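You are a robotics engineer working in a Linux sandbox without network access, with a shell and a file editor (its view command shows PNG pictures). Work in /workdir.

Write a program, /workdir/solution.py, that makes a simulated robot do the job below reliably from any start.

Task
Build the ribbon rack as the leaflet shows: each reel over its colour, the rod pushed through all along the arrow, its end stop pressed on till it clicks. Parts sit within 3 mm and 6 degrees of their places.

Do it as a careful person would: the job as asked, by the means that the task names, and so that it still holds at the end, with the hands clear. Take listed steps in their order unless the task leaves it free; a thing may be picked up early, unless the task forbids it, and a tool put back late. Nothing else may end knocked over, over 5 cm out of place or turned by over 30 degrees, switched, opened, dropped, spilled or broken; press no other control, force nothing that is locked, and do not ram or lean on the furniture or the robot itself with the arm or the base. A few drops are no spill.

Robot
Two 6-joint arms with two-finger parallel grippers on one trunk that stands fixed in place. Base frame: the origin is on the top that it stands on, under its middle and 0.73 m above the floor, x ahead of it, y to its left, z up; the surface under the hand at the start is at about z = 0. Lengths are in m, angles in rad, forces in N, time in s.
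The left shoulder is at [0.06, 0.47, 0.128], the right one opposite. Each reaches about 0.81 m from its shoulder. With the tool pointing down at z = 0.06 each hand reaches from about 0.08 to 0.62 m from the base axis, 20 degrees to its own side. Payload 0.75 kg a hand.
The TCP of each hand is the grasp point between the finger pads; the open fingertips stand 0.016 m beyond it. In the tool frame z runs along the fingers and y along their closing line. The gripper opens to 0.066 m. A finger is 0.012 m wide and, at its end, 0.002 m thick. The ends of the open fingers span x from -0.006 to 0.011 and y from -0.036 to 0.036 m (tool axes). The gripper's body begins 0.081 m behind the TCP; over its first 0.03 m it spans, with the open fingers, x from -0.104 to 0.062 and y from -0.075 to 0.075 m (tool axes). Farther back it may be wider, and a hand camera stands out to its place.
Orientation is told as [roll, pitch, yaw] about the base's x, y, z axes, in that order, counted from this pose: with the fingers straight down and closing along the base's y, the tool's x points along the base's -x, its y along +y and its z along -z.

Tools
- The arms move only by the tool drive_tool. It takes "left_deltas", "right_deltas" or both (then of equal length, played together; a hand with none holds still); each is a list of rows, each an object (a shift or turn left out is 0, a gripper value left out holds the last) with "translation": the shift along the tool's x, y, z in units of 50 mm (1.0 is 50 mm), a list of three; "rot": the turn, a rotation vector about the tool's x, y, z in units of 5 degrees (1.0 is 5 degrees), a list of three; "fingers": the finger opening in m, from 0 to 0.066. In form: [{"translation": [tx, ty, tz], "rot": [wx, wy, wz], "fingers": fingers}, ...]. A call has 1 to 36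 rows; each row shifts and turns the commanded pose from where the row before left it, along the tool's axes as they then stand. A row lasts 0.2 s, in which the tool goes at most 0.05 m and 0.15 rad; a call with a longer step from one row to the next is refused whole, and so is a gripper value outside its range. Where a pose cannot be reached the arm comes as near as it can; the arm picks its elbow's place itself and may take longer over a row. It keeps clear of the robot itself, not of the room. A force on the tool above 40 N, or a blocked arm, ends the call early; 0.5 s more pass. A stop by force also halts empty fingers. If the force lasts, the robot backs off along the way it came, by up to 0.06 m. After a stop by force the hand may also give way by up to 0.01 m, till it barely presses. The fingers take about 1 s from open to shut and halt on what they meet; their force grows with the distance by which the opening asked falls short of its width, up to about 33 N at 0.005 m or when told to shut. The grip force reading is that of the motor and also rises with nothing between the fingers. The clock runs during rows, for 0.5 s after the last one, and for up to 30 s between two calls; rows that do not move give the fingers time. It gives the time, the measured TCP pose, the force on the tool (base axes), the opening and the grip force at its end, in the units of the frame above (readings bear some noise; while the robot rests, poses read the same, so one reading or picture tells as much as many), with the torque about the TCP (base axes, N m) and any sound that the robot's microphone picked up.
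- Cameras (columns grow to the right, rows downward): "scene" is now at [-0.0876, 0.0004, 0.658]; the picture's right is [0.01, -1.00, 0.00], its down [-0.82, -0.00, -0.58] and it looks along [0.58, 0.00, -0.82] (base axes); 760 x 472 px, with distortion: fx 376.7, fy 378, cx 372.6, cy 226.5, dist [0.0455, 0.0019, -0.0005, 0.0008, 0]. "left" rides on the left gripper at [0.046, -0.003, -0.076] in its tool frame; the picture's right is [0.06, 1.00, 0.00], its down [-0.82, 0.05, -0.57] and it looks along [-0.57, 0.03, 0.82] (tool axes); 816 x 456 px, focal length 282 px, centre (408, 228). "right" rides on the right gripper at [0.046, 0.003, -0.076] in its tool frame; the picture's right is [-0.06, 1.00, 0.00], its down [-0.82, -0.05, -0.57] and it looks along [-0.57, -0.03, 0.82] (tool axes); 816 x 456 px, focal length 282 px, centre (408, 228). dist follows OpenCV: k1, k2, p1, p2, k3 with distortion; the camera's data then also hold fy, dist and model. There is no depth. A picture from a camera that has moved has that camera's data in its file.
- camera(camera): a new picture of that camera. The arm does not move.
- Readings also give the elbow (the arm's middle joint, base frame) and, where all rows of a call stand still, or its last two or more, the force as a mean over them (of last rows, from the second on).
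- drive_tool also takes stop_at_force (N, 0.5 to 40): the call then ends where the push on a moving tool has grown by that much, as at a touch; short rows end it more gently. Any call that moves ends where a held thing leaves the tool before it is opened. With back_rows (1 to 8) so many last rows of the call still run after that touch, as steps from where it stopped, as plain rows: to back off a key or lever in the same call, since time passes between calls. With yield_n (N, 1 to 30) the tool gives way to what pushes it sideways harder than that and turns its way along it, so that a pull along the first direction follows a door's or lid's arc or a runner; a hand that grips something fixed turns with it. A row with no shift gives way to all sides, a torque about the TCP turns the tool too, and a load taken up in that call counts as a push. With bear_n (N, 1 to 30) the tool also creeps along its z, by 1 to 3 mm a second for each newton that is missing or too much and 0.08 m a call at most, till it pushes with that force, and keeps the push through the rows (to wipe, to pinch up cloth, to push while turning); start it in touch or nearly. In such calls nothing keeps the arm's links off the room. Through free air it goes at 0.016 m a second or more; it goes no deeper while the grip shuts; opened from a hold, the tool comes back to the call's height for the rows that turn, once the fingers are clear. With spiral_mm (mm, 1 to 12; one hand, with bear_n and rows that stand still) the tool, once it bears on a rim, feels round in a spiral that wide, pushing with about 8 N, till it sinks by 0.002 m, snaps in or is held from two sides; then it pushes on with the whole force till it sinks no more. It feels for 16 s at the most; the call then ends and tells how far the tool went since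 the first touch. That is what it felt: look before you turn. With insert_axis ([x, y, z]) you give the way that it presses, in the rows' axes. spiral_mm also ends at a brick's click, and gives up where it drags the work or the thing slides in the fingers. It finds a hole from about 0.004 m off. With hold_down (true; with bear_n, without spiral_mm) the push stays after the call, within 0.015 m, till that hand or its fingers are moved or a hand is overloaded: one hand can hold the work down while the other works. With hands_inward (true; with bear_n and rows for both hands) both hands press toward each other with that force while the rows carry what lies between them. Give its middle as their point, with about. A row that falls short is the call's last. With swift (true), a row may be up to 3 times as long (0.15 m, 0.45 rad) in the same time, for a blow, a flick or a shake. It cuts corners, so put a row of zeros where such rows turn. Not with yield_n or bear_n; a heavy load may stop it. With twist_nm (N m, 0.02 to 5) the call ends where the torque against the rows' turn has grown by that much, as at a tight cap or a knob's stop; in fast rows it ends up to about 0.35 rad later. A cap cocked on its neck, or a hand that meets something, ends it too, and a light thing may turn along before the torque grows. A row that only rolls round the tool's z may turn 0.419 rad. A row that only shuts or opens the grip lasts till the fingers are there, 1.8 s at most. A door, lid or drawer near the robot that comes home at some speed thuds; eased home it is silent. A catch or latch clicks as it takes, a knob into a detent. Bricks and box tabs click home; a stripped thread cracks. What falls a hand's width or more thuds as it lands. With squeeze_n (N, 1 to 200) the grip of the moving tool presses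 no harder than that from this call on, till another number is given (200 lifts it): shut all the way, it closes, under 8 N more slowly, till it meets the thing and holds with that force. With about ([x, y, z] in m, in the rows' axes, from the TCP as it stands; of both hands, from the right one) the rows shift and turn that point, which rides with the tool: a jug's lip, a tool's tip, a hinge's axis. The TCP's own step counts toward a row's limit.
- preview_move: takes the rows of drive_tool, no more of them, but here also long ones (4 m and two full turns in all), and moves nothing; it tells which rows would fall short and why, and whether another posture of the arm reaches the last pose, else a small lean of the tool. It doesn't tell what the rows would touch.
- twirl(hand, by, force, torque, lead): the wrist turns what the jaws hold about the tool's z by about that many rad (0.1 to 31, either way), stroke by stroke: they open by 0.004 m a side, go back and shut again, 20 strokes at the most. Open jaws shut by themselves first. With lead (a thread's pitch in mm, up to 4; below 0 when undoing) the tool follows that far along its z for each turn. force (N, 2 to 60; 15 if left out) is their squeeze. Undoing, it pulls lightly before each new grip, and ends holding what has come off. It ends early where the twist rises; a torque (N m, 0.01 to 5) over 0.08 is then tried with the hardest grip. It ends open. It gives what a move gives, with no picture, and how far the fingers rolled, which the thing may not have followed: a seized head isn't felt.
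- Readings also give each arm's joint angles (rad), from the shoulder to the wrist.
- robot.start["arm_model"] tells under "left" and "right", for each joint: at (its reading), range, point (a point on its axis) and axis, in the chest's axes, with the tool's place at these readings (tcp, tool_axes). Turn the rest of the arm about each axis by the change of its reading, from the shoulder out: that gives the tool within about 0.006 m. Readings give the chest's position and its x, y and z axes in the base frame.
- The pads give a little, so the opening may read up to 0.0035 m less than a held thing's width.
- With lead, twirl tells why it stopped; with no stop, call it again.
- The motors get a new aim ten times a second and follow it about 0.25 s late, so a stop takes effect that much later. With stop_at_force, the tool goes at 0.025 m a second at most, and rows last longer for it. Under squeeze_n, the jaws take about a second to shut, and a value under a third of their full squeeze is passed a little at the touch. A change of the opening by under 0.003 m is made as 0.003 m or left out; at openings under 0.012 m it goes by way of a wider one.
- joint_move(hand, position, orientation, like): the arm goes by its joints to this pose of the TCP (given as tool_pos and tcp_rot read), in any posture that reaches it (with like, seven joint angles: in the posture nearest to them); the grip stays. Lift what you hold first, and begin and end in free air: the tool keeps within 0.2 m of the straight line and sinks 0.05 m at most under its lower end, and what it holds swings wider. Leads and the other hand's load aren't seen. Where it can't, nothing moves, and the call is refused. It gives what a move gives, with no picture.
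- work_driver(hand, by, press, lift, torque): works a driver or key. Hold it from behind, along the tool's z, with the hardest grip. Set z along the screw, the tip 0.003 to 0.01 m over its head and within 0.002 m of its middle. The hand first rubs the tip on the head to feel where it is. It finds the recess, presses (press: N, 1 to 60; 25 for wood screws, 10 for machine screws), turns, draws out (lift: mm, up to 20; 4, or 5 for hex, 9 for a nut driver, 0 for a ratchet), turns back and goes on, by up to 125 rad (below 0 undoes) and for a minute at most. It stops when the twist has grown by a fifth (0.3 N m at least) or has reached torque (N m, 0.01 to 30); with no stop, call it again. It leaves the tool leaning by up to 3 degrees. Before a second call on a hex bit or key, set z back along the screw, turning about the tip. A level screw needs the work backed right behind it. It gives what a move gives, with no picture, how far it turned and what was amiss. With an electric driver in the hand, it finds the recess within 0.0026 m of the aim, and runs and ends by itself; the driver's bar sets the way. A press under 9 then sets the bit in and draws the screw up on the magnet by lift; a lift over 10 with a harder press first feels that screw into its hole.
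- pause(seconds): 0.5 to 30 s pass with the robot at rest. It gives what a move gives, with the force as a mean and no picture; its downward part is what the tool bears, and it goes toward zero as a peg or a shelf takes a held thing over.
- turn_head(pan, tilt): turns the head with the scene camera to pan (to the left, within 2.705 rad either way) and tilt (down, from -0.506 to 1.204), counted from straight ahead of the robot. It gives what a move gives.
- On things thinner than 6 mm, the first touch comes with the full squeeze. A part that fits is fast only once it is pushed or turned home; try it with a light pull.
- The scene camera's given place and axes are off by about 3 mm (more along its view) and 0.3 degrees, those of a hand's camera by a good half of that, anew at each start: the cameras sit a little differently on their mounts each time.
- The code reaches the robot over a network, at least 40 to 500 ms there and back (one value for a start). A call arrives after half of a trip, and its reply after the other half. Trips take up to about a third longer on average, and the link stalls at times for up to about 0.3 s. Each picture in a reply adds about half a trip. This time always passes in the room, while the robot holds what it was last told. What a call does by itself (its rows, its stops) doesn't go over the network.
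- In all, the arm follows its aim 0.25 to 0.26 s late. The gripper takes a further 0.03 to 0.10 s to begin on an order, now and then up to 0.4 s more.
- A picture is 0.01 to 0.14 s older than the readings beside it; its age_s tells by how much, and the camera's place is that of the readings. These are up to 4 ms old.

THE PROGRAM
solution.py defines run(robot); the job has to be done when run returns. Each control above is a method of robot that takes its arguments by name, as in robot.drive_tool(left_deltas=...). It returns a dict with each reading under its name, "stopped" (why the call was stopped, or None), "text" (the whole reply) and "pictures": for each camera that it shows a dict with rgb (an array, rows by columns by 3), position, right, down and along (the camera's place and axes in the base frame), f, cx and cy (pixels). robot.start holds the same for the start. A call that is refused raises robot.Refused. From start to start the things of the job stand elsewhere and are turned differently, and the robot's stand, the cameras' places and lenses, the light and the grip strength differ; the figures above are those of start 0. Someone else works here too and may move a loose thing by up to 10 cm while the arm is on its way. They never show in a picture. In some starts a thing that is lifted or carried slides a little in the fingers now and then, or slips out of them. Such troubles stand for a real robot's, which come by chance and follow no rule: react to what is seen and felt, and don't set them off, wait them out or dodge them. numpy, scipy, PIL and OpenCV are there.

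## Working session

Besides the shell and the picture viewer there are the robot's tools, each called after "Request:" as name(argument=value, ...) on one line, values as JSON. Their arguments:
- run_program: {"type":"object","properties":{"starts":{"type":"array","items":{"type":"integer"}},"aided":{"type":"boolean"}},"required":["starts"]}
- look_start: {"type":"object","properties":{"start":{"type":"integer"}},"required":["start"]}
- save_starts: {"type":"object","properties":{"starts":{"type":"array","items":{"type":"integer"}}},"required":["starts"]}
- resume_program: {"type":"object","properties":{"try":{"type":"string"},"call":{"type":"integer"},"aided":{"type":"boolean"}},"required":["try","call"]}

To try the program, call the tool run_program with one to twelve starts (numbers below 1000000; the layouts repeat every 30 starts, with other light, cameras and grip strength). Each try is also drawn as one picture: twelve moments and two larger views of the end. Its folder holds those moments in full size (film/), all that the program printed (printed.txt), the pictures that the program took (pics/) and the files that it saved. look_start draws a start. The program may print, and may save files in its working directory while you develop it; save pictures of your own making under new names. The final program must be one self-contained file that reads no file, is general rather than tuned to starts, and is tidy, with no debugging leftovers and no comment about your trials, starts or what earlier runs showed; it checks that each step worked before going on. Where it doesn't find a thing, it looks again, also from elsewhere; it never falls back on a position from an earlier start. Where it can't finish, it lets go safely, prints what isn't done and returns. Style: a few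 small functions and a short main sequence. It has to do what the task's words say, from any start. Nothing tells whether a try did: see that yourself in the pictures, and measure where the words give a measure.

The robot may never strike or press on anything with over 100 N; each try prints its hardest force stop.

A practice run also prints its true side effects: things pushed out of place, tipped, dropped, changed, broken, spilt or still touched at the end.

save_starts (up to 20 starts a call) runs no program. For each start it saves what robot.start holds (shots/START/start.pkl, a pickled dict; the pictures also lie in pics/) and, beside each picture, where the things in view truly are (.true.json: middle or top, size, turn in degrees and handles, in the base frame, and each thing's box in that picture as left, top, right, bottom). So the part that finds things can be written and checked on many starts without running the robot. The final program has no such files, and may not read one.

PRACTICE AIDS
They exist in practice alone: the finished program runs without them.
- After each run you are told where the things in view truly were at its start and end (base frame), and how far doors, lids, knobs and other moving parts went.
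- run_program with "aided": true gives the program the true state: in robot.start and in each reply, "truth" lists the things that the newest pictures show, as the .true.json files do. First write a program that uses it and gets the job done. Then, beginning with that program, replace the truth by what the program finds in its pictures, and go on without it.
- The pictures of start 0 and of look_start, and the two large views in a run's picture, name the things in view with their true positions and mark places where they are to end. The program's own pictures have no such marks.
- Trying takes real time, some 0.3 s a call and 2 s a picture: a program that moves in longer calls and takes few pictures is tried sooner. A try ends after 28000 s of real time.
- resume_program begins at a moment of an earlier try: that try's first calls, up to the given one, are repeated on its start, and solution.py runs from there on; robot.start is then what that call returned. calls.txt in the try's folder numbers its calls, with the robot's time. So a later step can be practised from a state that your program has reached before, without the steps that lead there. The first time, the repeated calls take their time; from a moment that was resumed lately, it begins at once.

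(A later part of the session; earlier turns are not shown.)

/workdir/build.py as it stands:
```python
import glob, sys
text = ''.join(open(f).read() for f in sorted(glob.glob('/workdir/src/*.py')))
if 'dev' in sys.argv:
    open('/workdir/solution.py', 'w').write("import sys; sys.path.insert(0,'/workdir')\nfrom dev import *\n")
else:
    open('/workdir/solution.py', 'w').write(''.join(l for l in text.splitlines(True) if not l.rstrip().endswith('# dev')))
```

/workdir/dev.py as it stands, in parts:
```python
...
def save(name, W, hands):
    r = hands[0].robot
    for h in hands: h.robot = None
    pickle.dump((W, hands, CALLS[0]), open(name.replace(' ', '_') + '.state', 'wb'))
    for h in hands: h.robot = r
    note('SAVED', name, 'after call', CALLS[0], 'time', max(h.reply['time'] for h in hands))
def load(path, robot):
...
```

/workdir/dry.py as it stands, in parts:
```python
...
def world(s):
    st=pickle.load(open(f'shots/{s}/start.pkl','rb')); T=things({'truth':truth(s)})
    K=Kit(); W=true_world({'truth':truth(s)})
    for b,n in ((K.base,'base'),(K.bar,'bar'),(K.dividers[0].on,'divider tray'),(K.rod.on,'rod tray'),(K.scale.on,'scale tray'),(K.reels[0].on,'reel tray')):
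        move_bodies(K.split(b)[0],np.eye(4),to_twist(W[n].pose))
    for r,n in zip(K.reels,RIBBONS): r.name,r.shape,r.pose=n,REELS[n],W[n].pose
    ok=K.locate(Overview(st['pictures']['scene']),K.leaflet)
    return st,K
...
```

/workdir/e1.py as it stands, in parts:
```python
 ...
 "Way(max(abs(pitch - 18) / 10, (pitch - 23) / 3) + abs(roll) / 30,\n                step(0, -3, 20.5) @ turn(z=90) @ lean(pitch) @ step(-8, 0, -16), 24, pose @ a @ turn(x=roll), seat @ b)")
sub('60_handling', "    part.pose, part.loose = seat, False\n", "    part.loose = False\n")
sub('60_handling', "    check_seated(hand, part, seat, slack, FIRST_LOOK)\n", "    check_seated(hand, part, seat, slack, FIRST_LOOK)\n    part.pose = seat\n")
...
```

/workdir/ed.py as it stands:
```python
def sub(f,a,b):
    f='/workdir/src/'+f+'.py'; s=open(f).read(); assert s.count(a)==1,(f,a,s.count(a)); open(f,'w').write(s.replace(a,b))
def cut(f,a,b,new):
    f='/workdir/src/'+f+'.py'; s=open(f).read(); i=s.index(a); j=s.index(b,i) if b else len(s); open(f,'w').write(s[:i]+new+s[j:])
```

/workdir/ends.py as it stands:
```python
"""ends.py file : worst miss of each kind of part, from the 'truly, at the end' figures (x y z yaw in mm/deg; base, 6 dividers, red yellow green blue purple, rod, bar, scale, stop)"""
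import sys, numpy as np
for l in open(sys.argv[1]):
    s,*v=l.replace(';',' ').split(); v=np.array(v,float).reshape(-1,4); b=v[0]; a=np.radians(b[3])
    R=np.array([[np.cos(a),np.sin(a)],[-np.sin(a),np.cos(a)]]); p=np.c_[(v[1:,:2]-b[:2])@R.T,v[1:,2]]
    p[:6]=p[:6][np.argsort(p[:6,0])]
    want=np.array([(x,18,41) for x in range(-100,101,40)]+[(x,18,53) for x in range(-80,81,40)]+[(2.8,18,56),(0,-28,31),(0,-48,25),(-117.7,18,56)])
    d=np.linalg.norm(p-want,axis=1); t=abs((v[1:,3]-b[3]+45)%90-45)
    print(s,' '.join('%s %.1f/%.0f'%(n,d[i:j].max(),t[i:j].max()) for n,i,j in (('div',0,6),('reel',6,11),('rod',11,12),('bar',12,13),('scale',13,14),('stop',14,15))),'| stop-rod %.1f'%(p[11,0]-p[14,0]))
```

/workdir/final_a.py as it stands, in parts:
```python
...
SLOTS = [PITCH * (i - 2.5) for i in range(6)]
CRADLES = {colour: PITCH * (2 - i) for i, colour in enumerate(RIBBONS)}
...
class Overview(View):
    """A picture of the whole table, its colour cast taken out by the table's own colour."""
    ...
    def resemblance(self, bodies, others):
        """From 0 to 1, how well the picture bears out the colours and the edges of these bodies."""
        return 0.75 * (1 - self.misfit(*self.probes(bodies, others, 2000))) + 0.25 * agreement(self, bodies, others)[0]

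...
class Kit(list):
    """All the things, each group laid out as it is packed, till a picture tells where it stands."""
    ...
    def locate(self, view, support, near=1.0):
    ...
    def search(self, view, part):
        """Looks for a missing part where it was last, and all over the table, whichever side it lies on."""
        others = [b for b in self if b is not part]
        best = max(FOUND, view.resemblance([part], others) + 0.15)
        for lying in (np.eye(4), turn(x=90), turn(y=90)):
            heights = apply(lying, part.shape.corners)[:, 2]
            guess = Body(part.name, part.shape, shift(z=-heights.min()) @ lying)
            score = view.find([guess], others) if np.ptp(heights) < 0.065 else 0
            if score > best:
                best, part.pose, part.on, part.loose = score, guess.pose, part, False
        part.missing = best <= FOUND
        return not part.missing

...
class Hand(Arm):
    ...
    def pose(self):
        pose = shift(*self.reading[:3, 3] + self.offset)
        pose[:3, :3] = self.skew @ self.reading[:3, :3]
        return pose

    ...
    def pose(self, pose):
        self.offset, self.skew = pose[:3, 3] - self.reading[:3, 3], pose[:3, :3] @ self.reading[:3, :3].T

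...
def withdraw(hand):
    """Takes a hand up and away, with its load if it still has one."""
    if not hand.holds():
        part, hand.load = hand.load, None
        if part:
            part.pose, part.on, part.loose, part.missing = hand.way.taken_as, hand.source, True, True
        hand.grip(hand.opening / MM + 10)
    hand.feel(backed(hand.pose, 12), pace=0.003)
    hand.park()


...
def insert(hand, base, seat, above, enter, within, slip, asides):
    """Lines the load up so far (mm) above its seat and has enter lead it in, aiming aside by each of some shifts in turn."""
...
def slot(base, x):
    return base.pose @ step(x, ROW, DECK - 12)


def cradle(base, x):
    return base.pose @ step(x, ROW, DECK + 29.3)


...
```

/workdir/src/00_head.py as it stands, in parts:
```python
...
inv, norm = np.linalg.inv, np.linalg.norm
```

```bash
cd /workdir && cat src/75_rod* src/78_bar*
```

```text
# ---------------------------------------------------------------- rod and end stop

HEAD, TIP, THREAD, HALFWAY = -116, 125.5, 229, 135
ROUND, SHAFT = 21.6, 9.8
ROLLS = 0, -15, 15, -30, 30, -42, 42
STOP_SLIP = 1, 0.2, 1, 0.01, 1, 0.5


def by_ends(hands, base):
    """The hand on the side of the arrow, and the other."""
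    return sorted(hands, key=lambda hand: -hand.sign * base.pose[1, 0])


def rod_seat(base):
    return base.pose @ step(2.8, ROW, AXLE - 0.8) @ turn(z=180)


def threaded(base, depth, tip=0, head=6):
    """The rod with its tip so deep behind the first divider's face, and its two ends so much too high (mm)."""
    return rod_seat(base) @ step(TIP + depth - THREAD, 0, tip) @ turn(y=np.degrees((head - tip) / 240)) @ step(-TIP)


def tips_below(pitch, depth):
    """A leaning grip whose lowest fingertip corner reaches so far (mm) below the part's axis."""
    angle = np.radians(pitch)
    return lean(pitch) @ step(-2, 0, (depth - 6 * abs(np.sin(angle))) / np.cos(angle) - 15.7)


def round_ways(pose, seat, grip, pitches, depths, rolls=ROLLS, seat_rolls=(0,), width=ROUND):
    """Grips across a round part that lies along x; the hand may lean aside by any of the rolls to take it and to put it."""
    return [Way(abs(pitch - pitches[0]) / 8 + (abs(a) + abs(b)) / 10 + (depths[0] - depth) / 2,
                turn(x=b) @ grip @ tips_below(pitch, depth), width, pose @ turn(x=a - b), seat)
            for pitch in pitches for depth in depths for a in rolls for b in seat_rolls]


def stroke(grip):
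    """How deep (mm) a hand with this grip can lead the rod."""
    return min(HALFWAY, TIP - grip[0, 3] / MM - 23)


def threading_ways(hand, base, places, *choices):
    """Grips on the rod's shaft, dearer where they shorten the stroke or leave the hand little room at either end of it."""
    ways = [way for x in places for way in round_ways(hand.world.rod.pose, threaded(base, 0), step(x), *choices, (0, -15, 15), SHAFT)]
    rooms = [min(hand.margin(threaded(base, depth) @ way.grip) for depth in (-60, stroke(way.grip))) for way in ways]
    return [way._replace(cost=way.cost + max(10 - room, 0) + (way.grip[0, 3] / MM - places[0]) / 6) for way, room in zip(ways, rooms)]


def watch_rack(hand, base):
    """Takes a hand to where it sees the arrow's end of the rack from the robot's side."""
    side = -np.sign(base.pose[0, 1])
    poses = [base.pose @ step(x, ROW + 100 * side, 100) @ turn(z=-side * yaw) @ lean(pitch)
             for x, yaw in ((20, 30), (-20, 26), (-60, 22)) for pitch in (45, 35)]
    hand.grip(66)
    hand.fly(max(poses, key=lambda pose: min(hand.margin(hand.raised(pose)), hand.margin(pose), 10)))
    hand.sight(base, FIRST_LOOK)


def look_along(hand, base, depth, low):
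    """Holds the tip so far (mm) below the first hole, where the camera sees both between the fingers; else from aside."""
    rod = hand.load
    for aside in (0, 12, -12):
        hand.move(hand.carrying(threaded(base, depth, -low, 6 - low) @ step(y=aside)), pace=0.008)
        try:
            view, rod.shape = hand.sight(base, (10, 7, 8, 1, 1.5, 1.5)), ROD_TIP
        except Lost:
            continue
        seen, rod.shape = hand.measure(view, rod, [(0.01, 0.01, 0.01, 0.01, 3, yaw) for yaw in (0.4, 1.5)]), ROD
        shot(hand, view, 'along')  # dev
        keep(hand, view, 'along%d' % CALLS[0])  # dev
        note(' ALONG', between(threaded(base, 0, 0, 0) @ step(TIP), rod.pose @ step(TIP)), (apply(inv(base.pose), rod.pose[:3, 3]) * 1000).round(1), CALLS[0])  # dev
        if seen:
            return
    raise Lost('the first hole is not found')


def touch_divider(hand, base):
    """Feels for the first divider's face below the hole, which tells how far the rod stands out from the fingers."""
    for depth in range(-24, 36, 4):
        hand.feel(hand.carrying(threaded(base, depth, -14, -8)))
        note(' TRIAL', depth, rod_depth(base, hand.load), hand.force, CALLS[0])  # dev
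        if rod_depth(base, hand.load) < depth - 4.5:
            rack_shift(hand.mate, base)
            hand.hold = hand.hold @ step(2 - rod_depth(base, hand.load))
            return
    raise Lost('the first divider is not felt')


def rod_depth(base, rod):
    return THREAD + between(rod_seat(base), rod.pose)[0] / MM


def rack_shift(watcher, base):
    """How far (mm) the rack has been pushed along since this hand last saw it."""
    before = base.pose
    watcher.measure(watcher.picture(), base, (7, 2, 0.01, 0.01, 0.01, 1))
    return -between(before, base.pose)[0] / MM


def push_rod(hand, base, depth, low, high=6):
    """Pushes the rod on, tip low and head high (mm). It ran freely if it kept up and the other hand saw the rack stay."""
    hand.feel(hand.carrying(threaded(base, depth, -low, high * (1 - depth / 300))), pace=0.003)
    pushed = rack_shift(hand.mate, base)
    note(' PUSH', float(depth), pushed, between(rod_seat(base), hand.load.pose), hand.force, CALLS[0])  # dev
    return pushed < 1.7 and rod_depth(base, hand.load) > depth - 15


def enter_rod(hand, base):
    for attempt in range(3):
        look_along(hand, base, -45, 6)
        look_along(hand, base, -30, 14)
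        touch_divider(hand, base)
        for _ in range(2):
            look_along(hand, base, -11, 8)
        start, onward = (hand.carrying(threaded(base, depth, 0.5)) for depth in (-9, 0))
        hand.settle(start, onward, (3, 1, 1, 9, 0.6, 0.6), hand.hold @ step(TIP))
        note(' START rod', attempt, between(threaded(base, 0, 0, 0) @ step(TIP), hand.load.pose @ step(TIP)), CALLS[0])  # dev
        if all(push_rod(hand, base, depth, low) for depth, low in ((4, 0), (10, 1), (16, 2))) and rod_depth(base, hand.load) > 10:
            return
        hand.feel(hand.carrying(threaded(base, -30)), pace=0.004)
    raise Trouble('the rod does not find the first hole')


def drive_rod(hand, base, end):
    """Pushes the rod on till it is so deep, or home. Where it catches, it is drawn back and led in at another slant."""
    rod = hand.load
    for high, stride in ((9, 18), (13, 9), (17, 9), (4, 9)):
        depth, free = rod_depth(base, rod), True
        while free and depth < end:
            depth = min(depth + (stride if depth < THREAD - 25 else 5), end)
            free = push_rod(hand, base, depth, 5, high)
        if free or rod_depth(base, rod) > THREAD - 8:
            hand.feel(hand.carrying(threaded(base, rod_depth(base, rod), 0, 0)))
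            return
        push_rod(hand, base, rod_depth(base, rod) - 15, 5, high)
    raise Trouble('the rod does not go through')


def pass_rod(giver, base, rod):
    """Fetches the rod and holds it out over the rack, where the other hand takes it."""
    taker, side = giver.mate, -np.sign(base.pose[0, 1])
    shown = base.pose @ step(30, 60 * side, 135) @ turn(z=180)
    ways = round_ways(rod.pose, shown, step(38) @ turn(z=180), (45,), (10, 7, 4), width=SHAFT)
    make_way(giver)
    pick(giver, rod, ways, 25)
    giver.fly(giver.carrying(shown))
    giver.sight(base, FIRST_LOOK)
    giver.move(giver.carrying(shown), pace=0.008)
    rod.on, rod.loose = base, True
    ways = threading_ways(taker, base, (-46,), (33, 28, 40), (12,), (0, -15, 15))
    try:
        grasp(taker, rod, best_way(taker, rod, ways), 25, slack=(1, 5, 3, 0.01, 0.01, 2), gap=18)
    finally:
        rod.on = None
    giver.load = None
    giver.grip(30)
    giver.move(backed(giver.pose, 20), shift(*-0.06 * giver.pose[:3, 2]) @ backed(giver.pose, 20), pace=0.008)
    giver.park()


def thread_rod(hands, kit):
    """Holds the rod by its shaft, where it cannot sag in the fingers, and leads it in till the dividers bear it."""
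    (hand, mate), base, rod = by_ends(hands, kit.base), kit.base, kit.rod
    if hand.load is not rod and (mate.load is rod or rod.pose[1, 3] * hand.sign < -0.05):
        pass_rod(mate, base, rod)
    make_way(hand)
    pick(hand, rod, threading_ways(hand, base, (-46, -32, -18), (28, 18, 38), (12, 8, 4), ROLLS), 25, peek=-60)
    hand.fly(hand.carrying(threaded(base, -50, 20, 20)))
    watch_rack(mate, base)
    try:
        enter_rod(hand, base)
        drive_rod(hand, base, stroke(inv(hand.hold)))
    except Trouble:
        if rod_depth(base, rod) > -10 and hand.holds():
            hand.feel(hand.carrying(threaded(base, -45)), pace=0.004)
        raise
    depth = rod_depth(base, rod)
    let_go(hand, base, 24)
    rod.pose = threaded(base, depth, 0, 0)
    for part in (rod, *kit.reels):
        part.loose = True


def hold_head(hand, base, rod):
    ways = round_ways(rod.pose, rod_seat(base), step(HEAD - 1), (30, 20, 40), (10,), (0,))
    grasp(hand, rod, best_way(hand, rod, ways), 25, slack=[(x, 0.5, 0.5, 0.01, 0.1, 0.2) for x in (4, 12)])
    rod.loose = True


def push_rod_home(hands, kit):
    (hand, mate), base, rod = by_ends(hands, kit.base), kit.base, kit.rod
    watch_rack(mate, base)
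    hold_head(hand, base, rod)
    try:
        drive_rod(hand, base, THREAD + 22)
    finally:
        depth = min(rod_depth(base, rod), THREAD)
        let_go(hand, base, 34)
        rod.pose = threaded(base, depth, 0, 0)
    mate.park()


def lay_in_groove(hand, base, stop):
    """Lays the end stop where either hand can take it."""
    seats = [base.pose @ step(x, GROOVE, DECK + 10.7) @ turn(z=180) for x in (0, 30, -30, 60)]
    seat = max(seats, key=lambda seat: min(h.margin(seat @ lean(20 * -h.sign)) for h in (hand, hand.mate)))
    pick(hand, stop, round_ways(stop.pose, seat, step(), (10, 0, 20, -10, 30), (5.5,), (0,), (0, -15, 15)), 20)
    approach(hand, base, step(z=12) @ seat, STOP_SLIP)
    insert(hand, base, seat, 12, lambda aim: lower(hand, aim, 0), (3, 1, 3, 9, 2, 2), STOP_SLIP, cross(2, 1))
    let_go(hand, base, 28)
    stop.pose, stop.loose = seat, True


def stop_seat(base):
    return rod_seat(base) @ step(120.5)


def press_together(hands, relaxed, force):
    """The first hand pushes with this force and the second against it. Tells whether something clicked."""
    rows = {}
    for hand, q, sign in zip(hands, relaxed, (1, -1)):
        aims = [hand.forward(a) for a in np.linspace(hand.inverse(hand.aim), q + hand.strain(sign * force), 5)[1:]]
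        rows[hand.side + '_deltas'], hand.aim = hand.rows(aims) + [{}], aims[-1]
    reply = hands[0].robot.drive_tool(**rows)
    for hand in hands:
        hand.take(reply)
        hand.aim, hand.goal = hand.reading if reply['stopped'] else hand.aim, hand.reading
    note(' PRESS', norm(force), reply.get('heard'), reply['stopped'], hands[0].force, hands[1].force)  # dev
    return bool(reply.get('heard'))


def press_stop(hand, base, stop):
    """Leads the stop onto the tip and presses, harder and harder, against the hand at the head till it clicks."""
    hands, seat = (hand, hand.mate), stop_seat(base)
    approach(hand, base, seat @ step(45, 0, 5), STOP_SLIP)
    for attempt in range(4):
        hand.move(hand.carrying(seat @ step(32, 0, 12)), pace=0.008)
        view = hand.sight(base)
        hand.measure(view, stop, STOP_SLIP)
        shot(hand, view, 'before')  # dev
        hand.settle(hand.carrying(seat @ step(22)), hand.carrying(seat), (3, 1, 1, 9, 1.5, 1.5), hand.hold)
        hand.feel(hand.carrying(seat @ step(6)))
        relaxed = [h.inverse(h.aim) for h in hands]
        for force in (6, 11, 16, 20, 24, 28, 33):
            clicked = press_together(hands, relaxed, -force * seat[:3, 0])
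            note('   at', between(seat, stop.pose))  # dev
            if clicked or between(seat, stop.pose)[0] > 9 * MM:
                break
        press_together(hands, relaxed, np.zeros(3))
        if clicked:
            return
        hand.feel(hand.carrying(seat @ step(30)), pace=0.004)
    raise Trouble('the end stop does not click')


def set_stop(hands, kit):
    """One hand holds the rod's head while the other presses the end stop on; the first brings it over, if need be."""
    (mate, hand), base, rod, stop = by_ends(hands, kit.base), kit.base, kit.rod, kit.stop
    if mate.load is stop or (stop.on is not base and hand.load is not stop and stop.pose[1, 3] * hand.sign < -0.05):
        lay_in_groove(mate, base, stop)
    make_way(hand)
    seat, depth = stop_seat(base), 8 if stop.on is base else 5.5
    pick(hand, stop, round_ways(stop.pose, seat, turn(z=180), (30, 20, 40), (depth,), (0, 15, -15)), 20)
    hand.fly(hand.carrying(seat @ step(70, 0, 60)))
    hold_head(mate, base, rod)
    mate.load, rod.on = None, base
    press_stop(hand, base, stop)
    let_go(hand, base, 34)
    stop.pose, stop.loose = seat, True
    withdraw(mate)


# ---------------------------------------------------------------- guide bar and scale

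def bar_seat(base):
    return base.pose @ step(0, PEGS[0][1], DECK + 4)


def bar_ways(pose, seat):
    """Grips near the middle, where the bar cannot swing down between the pads."""
    return [Way(abs(pitch - 5) / 8 + abs(x - 15) / 6, step(x) @ tips_below(pitch, -2), 14, pose @ a, seat @ b)
            for x in (15, -15, -40) for pitch in range(-5, 46, 10) for a in FLIPS for b in FLIPS]


def move_bar(hand, bar, base, seat):
    def enter(aim):
        return (lower(hand, aim, 9) and lower(hand, aim, 1) or hand.spiral()) and height(bar, aim) < 9
    seat = pick(hand, bar, bar_ways(bar.pose, seat), 20).put_as
    rest(hand, base, on_deck(base, seat, 0, GROOVE), 0)
    insert(hand, base, seat, 25, enter, (0.8, 0.6, 2, 2, 0.6, 0.2), (0.01, 0.3, 0.01, 0.3, 1.5, 0.5), cross(1.2, 0)[:3])
    let_go(hand, base, 22)
    check_from_aside(hand, bar, seat, (0.5, 0.5, 5, 0.3, 2, 0.3))


def scale_seat(base):
    return base.pose @ step(0, GROOVE, DECK - 12)


def scale_ways(pose, seat):
    """In its holder the scale shows its numbers to the robot; in the groove they have to face the rack's front."""
    back = seat[:3, 1] if norm(pose[:3, 3] - seat[:3, 3]) < 0.03 else (1, 0, 0)
    pose = max((pose @ flip for flip in FLIPS), key=lambda pose: pose[:3, 1] @ back)
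    return [Way(abs(pitch - 5) / 12 + abs(x) / 6, step(x, 0, 30) @ tips_below(pitch, 15), 3, pose @ a, seat @ a)
            for x in (0, -25, 25, -50, 50, -85) for pitch in range(-25, 46, 10) for a in FLIPS]


def slide_home(hand, seat):
    """With one end in the groove, slides the scale to and fro till the other end drops in."""
    return any(lower(hand, seat @ step(x), -1, 5) for x in (0, 2.5, -2.5, 5, -5, 8, -8))


def move_scale(hand, scale, base, seat):
    def enter(aim):
        return (lower(hand, aim, 6.5) or hand.spiral()) and height(scale, aim) < 9.5 and slide_home(hand, aim)
    seat = pick(hand, scale, scale_ways(scale.pose, seat), 25, gap=14).put_as
    rest(hand, base, on_deck(base, seat, 0, GROOVE + 5.5), 0)
    insert(hand, base, seat, 21, enter, (1, 0.5, 2, 1, 0.6, 0.2), (0.01, 0.3, 0.01, 0.5, 0.01, 0.5), [(0, 0), (0, -0.7), (0, 0.7)])
    let_go(hand, base, 12)
    check_from_aside(hand, scale, seat, (2, 0.3, 5, 1, 2.5, 0.3), spare=9)


def set_bar(hands, kit):
    deliver(hands, kit.bar, kit.base, bar_seat(kit.base), [], bar_ways, move_bar)


def set_scale(hands, kit):
    deliver(hands, kit.scale, kit.base, scale_seat(kit.base), [], scale_ways, move_scale)
```

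```bash
cd /workdir && python3 -c "
from PIL import Image
d='runs/075_start310/pics/'
a=[Image.open(d+n).convert('RGB') for n in ('346_left.png','348_left.png')]
s=Image.open(d+'363_scene.png').convert('RGB').crop((200,100,560,330)).resize((1080,690),Image.LANCZOS)
o=Image.new('RGB',(1632,456+690)); o.paste(a[0],(0,0)); o.paste(a[1],(816,0)); o.paste(s,(0,456)); o.save('v/drop310.png')
"; grep -n "" runs/075_start310/calls.txt | sed -n '1,6p'; ls runs/075_start310/pics | grep scene.png; nproc
```

```text
1:1 1.8 s joint_move
2:2 2.0 s camera
3:3 3.6 s joint_move
4:4 3.7 s camera
5:5 4.0 s camera
6:6 34.8 s joint_move
000_scene.png
005_scene.png
363_scene.png
365_scene.png
367_scene.png
369_scene.png
378_scene.png
380_scene.png
382_scene.png
384_scene.png
393_scene.png
395_scene.png
397_scene.png
399_scene.png
408_scene.png
410_scene.png
412_scene.png
414_scene.png
2
```

View /workdir/v/drop310.png

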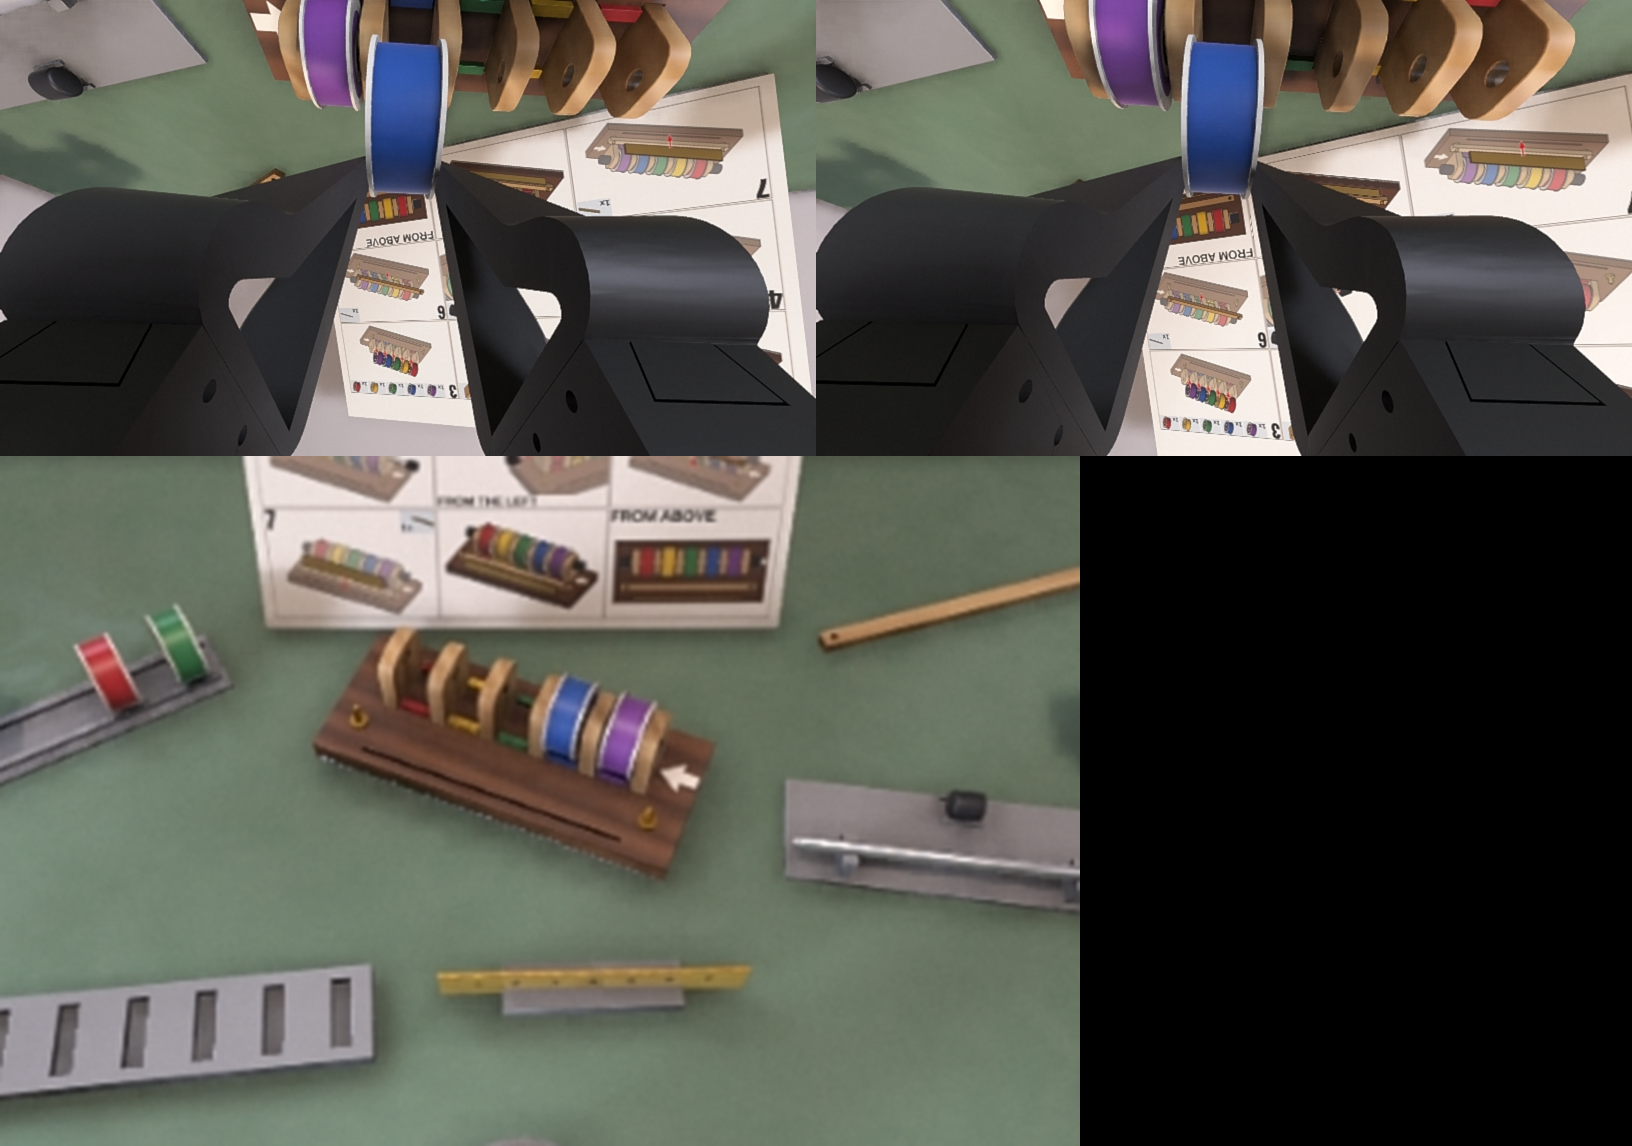

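```bash
cd /workdir && python3 - <<'E'
from ed import *
sub('60_handling', """        if part:
            part.pose, part.on, part.loose, part.missing = hand.way.taken_as, hand.source, True, True
""", """        if part:
            ends = (hand.way.taken_as, hand.source), (hand.way.put_as, hand.world.base)
            part.pose, part.on = min(ends, key=lambda end: norm((end[0] - part.pose)[:2, 3]))
            part.loose = part.missing = True
""")
sub('60_handling', '''"""Takes a hand up and away, with its load if it still has one."""''',
    '''"""Takes a hand up and away with its load. One that it has lost is expected at the nearer end of its way."""''')
sub('36_kit', 'Looks for a missing part where it was last, and', 'Looks for a missing part where it is expected, and')
E
python3 - <<'E'
import sys; sys.path.insert(0,'/workdir')
from dev import *
import t31, inspect
print(inspect.getsource(t31.scene))
E
```

```text
def scene(run):
    f=sorted(G.glob(f'/workdir/runs/{run}/pics/*_scene.png'))[1]; j=json.load(open(f[:-4]+'.json')); j['rgb']=cv2.imread(f)[...,::-1]; return Overview(j)
```

Request:
look_start(start=10)

```text
time: 0.0
left_tool_pos: [0.3319, 0.1182, 0.2424]
left_tcp_rot: [0.012, 0.01, -0.006]
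left_contact_force: [0.1, 0.3, 0.0]
left_torque: [0.01, -0.03, 0.01]
left_gripper_width: 0.0661
left_finger_force: 0.1
left_joint angles: [0.913, 0.325, 0.0, 1.084, 0.0, 1.751, 0.906]
left_elbow: [0.1531, 0.35, 0.3931]
right_tool_pos: [0.2651, -0.1131, 0.2168]
right_tcp_rot: [-0.014, 0.009, 0.005]
right_contact_force: [0.7, -0.3, -0.5]
right_torque: [0.04, 0.0, 0.0]
right_gripper_width: 0.0661
right_finger_force: 0.1
right_joint angles: [1.049, 0.19, 0.0, 1.365, 0.002, 1.604, 1.042]
right_elbow: [0.1171, -0.3699, 0.411]
chest position: [-0.0001, -0.0001, 0.128]
chest axes: [[1.0, 0.0, 0.0], [0.0, 1.0, 0.0], [0.0, 0.0, 1.0]]
head pan, tilt: [0.087, 1.084]
pictures: runs/076_start10/pics/000_scene.png, runs/076_start10/pics/000_right.png, runs/076_start10/pics/000_left.png
```

```bash
cd /workdir && cat > t60.py <<'E'
import sys; sys.path.insert(0,'/workdir')
from dev import *
def scene(f):
    j=json.load(open(f[:-4]+'.json')); j['rgb']=cv2.imread(f)[...,::-1]; return Overview(j)
d='/workdir/runs/075_start310/pics/'
kit=Kit(); v=scene(d+'005_scene.png')
for s in [b for b in kit if b.on is b]: print(s.name, kit.locate(v,s,1.0))
for p,x in zip(kit.dividers,SLOTS): p.pose,p.on=slot(kit.base,x),kit.base
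R={r.name:r for r in kit.reels}
R['purple reel'].pose,R['purple reel'].on=cradle(kit.base,CRADLES['purple reel']),kit.base
v=scene(d+'363_scene.png')
print(kit.locate(v,kit.base,0.15))
for n in ('blue reel','green reel'):
    b=R[n]; keep_=b.pose; b.pose,b.on,b.loose,b.missing=cradle(kit.base,CRADLES[n]),kit.base,True,True
    print(n, v.resemblance([b],[o for o in kit if o is not b]), kit.search(v,b), b.on.name, b.pose[:3,3], keep_[:3,3])
E
time python3 t60.py
```

```text
base True
guide bar True
divider tray True
rod tray True
scale holder True
reel tray True
leaflet True
True
blue reel 0.7415752212206522 True base [ 0.348 -0.042  0.051] [0.373 0.357 0.034]
green reel 0.40470035357533823 False base [ 0.363 -0.005  0.051] [0.431 0.263 0.034]
real	0m38.453s
user	0m57.730s
sys	0m0.276s
```

```bash
cd /workdir && cat > solution.py <<'E'
import sys; sys.path.insert(0,'/workdir')
from dev import *
def run(robot):
    print(robot.start['time'])
E
```

```text
(no output)
```

Request:
resume_program(try="075_start310", call=1)

```text
start 310: the program ran to its end; ended at 2 s after 0 calls; force stops 0; side effects: none; picture: runs/077_start310/film.png
truly, at the start (base frame, m): rack base middle [0.345, 0.007, 0.021], turned -113.0 degrees; divider middle [0.116, 0.337, 0.037], turned -84.0 degrees; divider middle [0.12, 0.293, 0.037], turned -84.0 degrees; divider middle [0.124, 0.249, 0.037], turned -84.0 degrees; divider middle [0.129, 0.205, 0.037], turned -84.0 degrees; divider middle [0.133, 0.161, 0.037], turned -84.0 degrees; divider middle [0.138, 0.118, 0.037], turned -84.0 degrees; red ribbon reel middle [0.4, 0.314, 0.034], turned 30.0 degrees; yellow ribbon reel middle [0.317, 0.457, 0.034], turned 30.0 degrees; green ribbon reel middle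 [0.427, 0.266, 0.034], turned 30.0 degrees; blue ribbon reel middle [0.372, 0.362, 0.034], turned 30.0 degrees; purple ribbon reel middle [0.344, 0.409, 0.034], turned 30.0 degrees; reel rod middle [0.243, -0.315, 0.025], turned -8.0 degrees; guide bar middle [0.491, -0.363, 0.005], turned -73.0 degrees; brass inch scale middle [0.157, -0.046, 0.019], turned -89.0 degrees; black end stop middle [0.294, -0.32, 0.016], turned 172.0 degrees
truly, at the end (base frame, m): rack base middle [0.345, 0.007, 0.021], turned -113.0 degrees; divider middle [0.116, 0.337, 0.037], turned -84.0 degrees; divider middle [0.12, 0.293, 0.037], turned -84.0 degrees; divider middle [0.124, 0.249, 0.037], turned -84.0 degrees; divider middle [0.129, 0.205, 0.037], turned -84.0 degrees; divider middle [0.133, 0.161, 0.037], turned -84.0 degrees; divider middle [0.138, 0.118, 0.037], turned -84.0 degrees; red ribbon reel middle [0.4, 0.314, 0.034], turned 30.0 degrees; yellow ribbon reel middle [0.317, 0.457, 0.034], turned 30.0 degrees; green ribbon reel middle [0.427, 0.266, 0.034], turned 30.0 degrees; blue ribbon reel middle [0.372, 0.362, 0.034], turned 30.0 degrees; purple ribbon reel middle [0.344, 0.409, 0.034], turned 30.0 degrees; reel rod middle [0.243, -0.315, 0.025], turned -8.0 degrees; guide bar middle [0.491, -0.363, 0.005], turned -73.0 degrees; brass inch scale middle [0.157, -0.046, 0.019], turned -89.0 degrees; black end stop middle [0.294, -0.32, 0.016], turned 172.0 degrees
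1.8
```

```bash
cd /workdir && cp final_a.py solution.py
```

```text
(no output)
```

```bash
cd /workdir && cat > solution.py <<'E'
import sys; sys.path.insert(0,'/workdir')
from dev import *
def run(robot):
    print(open('/workdir/ends.py').readline()[:10], robot.start['time'])
E
```

```text
(no output)
```

Request:
run_program(starts=[10], aided=true)

```text
start 10: the program ran to its end; ended at 0 s after 0 calls; force stops 0; side effects: none; picture: runs/078_start10/film.png
truly, at the start (base frame, m): rack base middle [0.345, 0.006, 0.021], turned -113.0 degrees; divider middle [0.116, 0.336, 0.037], turned -84.0 degrees; divider middle [0.12, 0.293, 0.037], turned -84.0 degrees; divider middle [0.125, 0.249, 0.037], turned -84.0 degrees; divider middle [0.129, 0.205, 0.037], turned -84.0 degrees; divider middle [0.133, 0.161, 0.037], turned -84.0 degrees; divider middle [0.138, 0.118, 0.037], turned -84.0 degrees; red ribbon reel middle [0.4, 0.314, 0.034], turned 30.0 degrees; yellow ribbon reel middle [0.317, 0.456, 0.034], turned 30.0 degrees; green ribbon reel middle [0.427, 0.266, 0.034], turned 30.0 degrees; blue ribbon reel middle [0.372, 0.361, 0.034], turned 30.0 degrees; purple ribbon reel middle [0.344, 0.409, 0.034], turned 30.0 degrees; reel rod middle [0.243, -0.315, 0.025], turned -8.0 degrees; guide bar middle [0.491, -0.363, 0.005], turned -73.0 degrees; brass inch scale middle [0.157, -0.046, 0.019], turned -89.0 degrees; black end stop middle [0.294, -0.32, 0.016], turned 172.0 degrees
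truly, at the end (base frame, m): rack base middle [0.345, 0.006, 0.021], turned -113.0 degrees; divider middle [0.116, 0.336, 0.037], turned -84.0 degrees; divider middle [0.12, 0.293, 0.037], turned -84.0 degrees; divider middle [0.125, 0.249, 0.037], turned -84.0 degrees; divider middle [0.129, 0.205, 0.037], turned -84.0 degrees; divider middle [0.133, 0.161, 0.037], turned -84.0 degrees; divider middle [0.138, 0.118, 0.037], turned -84.0 degrees; red ribbon reel middle [0.4, 0.314, 0.034], turned 30.0 degrees; yellow ribbon reel middle [0.317, 0.456, 0.034], turned 30.0 degrees; green ribbon reel middle [0.427, 0.266, 0.034], turned 30.0 degrees; blue ribbon reel middle [0.372, 0.361, 0.034], turned 30.0 degrees; purple ribbon reel middle [0.344, 0.409, 0.034], turned 30.0 degrees; reel rod middle [0.243, -0.315, 0.025], turned -8.0 degrees; guide bar middle [0.491, -0.363, 0.005], turned -73.0 degrees; brass inch scale middle [0.157, -0.046, 0.019], turned -89.0 degrees; black end stop middle [0.294, -0.32, 0.016], turned 172.0 degrees
"""ends.py 0.0
```

```bash
cd /workdir && cp final_a.py solution.py
```

```text
(no output)
```

```bash
cd /workdir && cp src_ctx14/*.py src/ && python3 build.py && cmp solution.py final_a.py && cmp solution.py runs/075_start311/solution.py && cmp solution.py runs/074_start300/solution.py && echo "identical to the tested program" && python3 -m py_compile solution.py && grep -nE "^(import|from) |open\(|# dev|truth|pickle" solution.py
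```

```text
identical to the tested program
7:from collections import namedtuple
9:import cv2
10:import numpy as np
11:from scipy.optimize import linear_sum_assignment
12:from scipy.spatial import ConvexHull, Delaunay
13:from scipy.spatial.transform import Rotation
```

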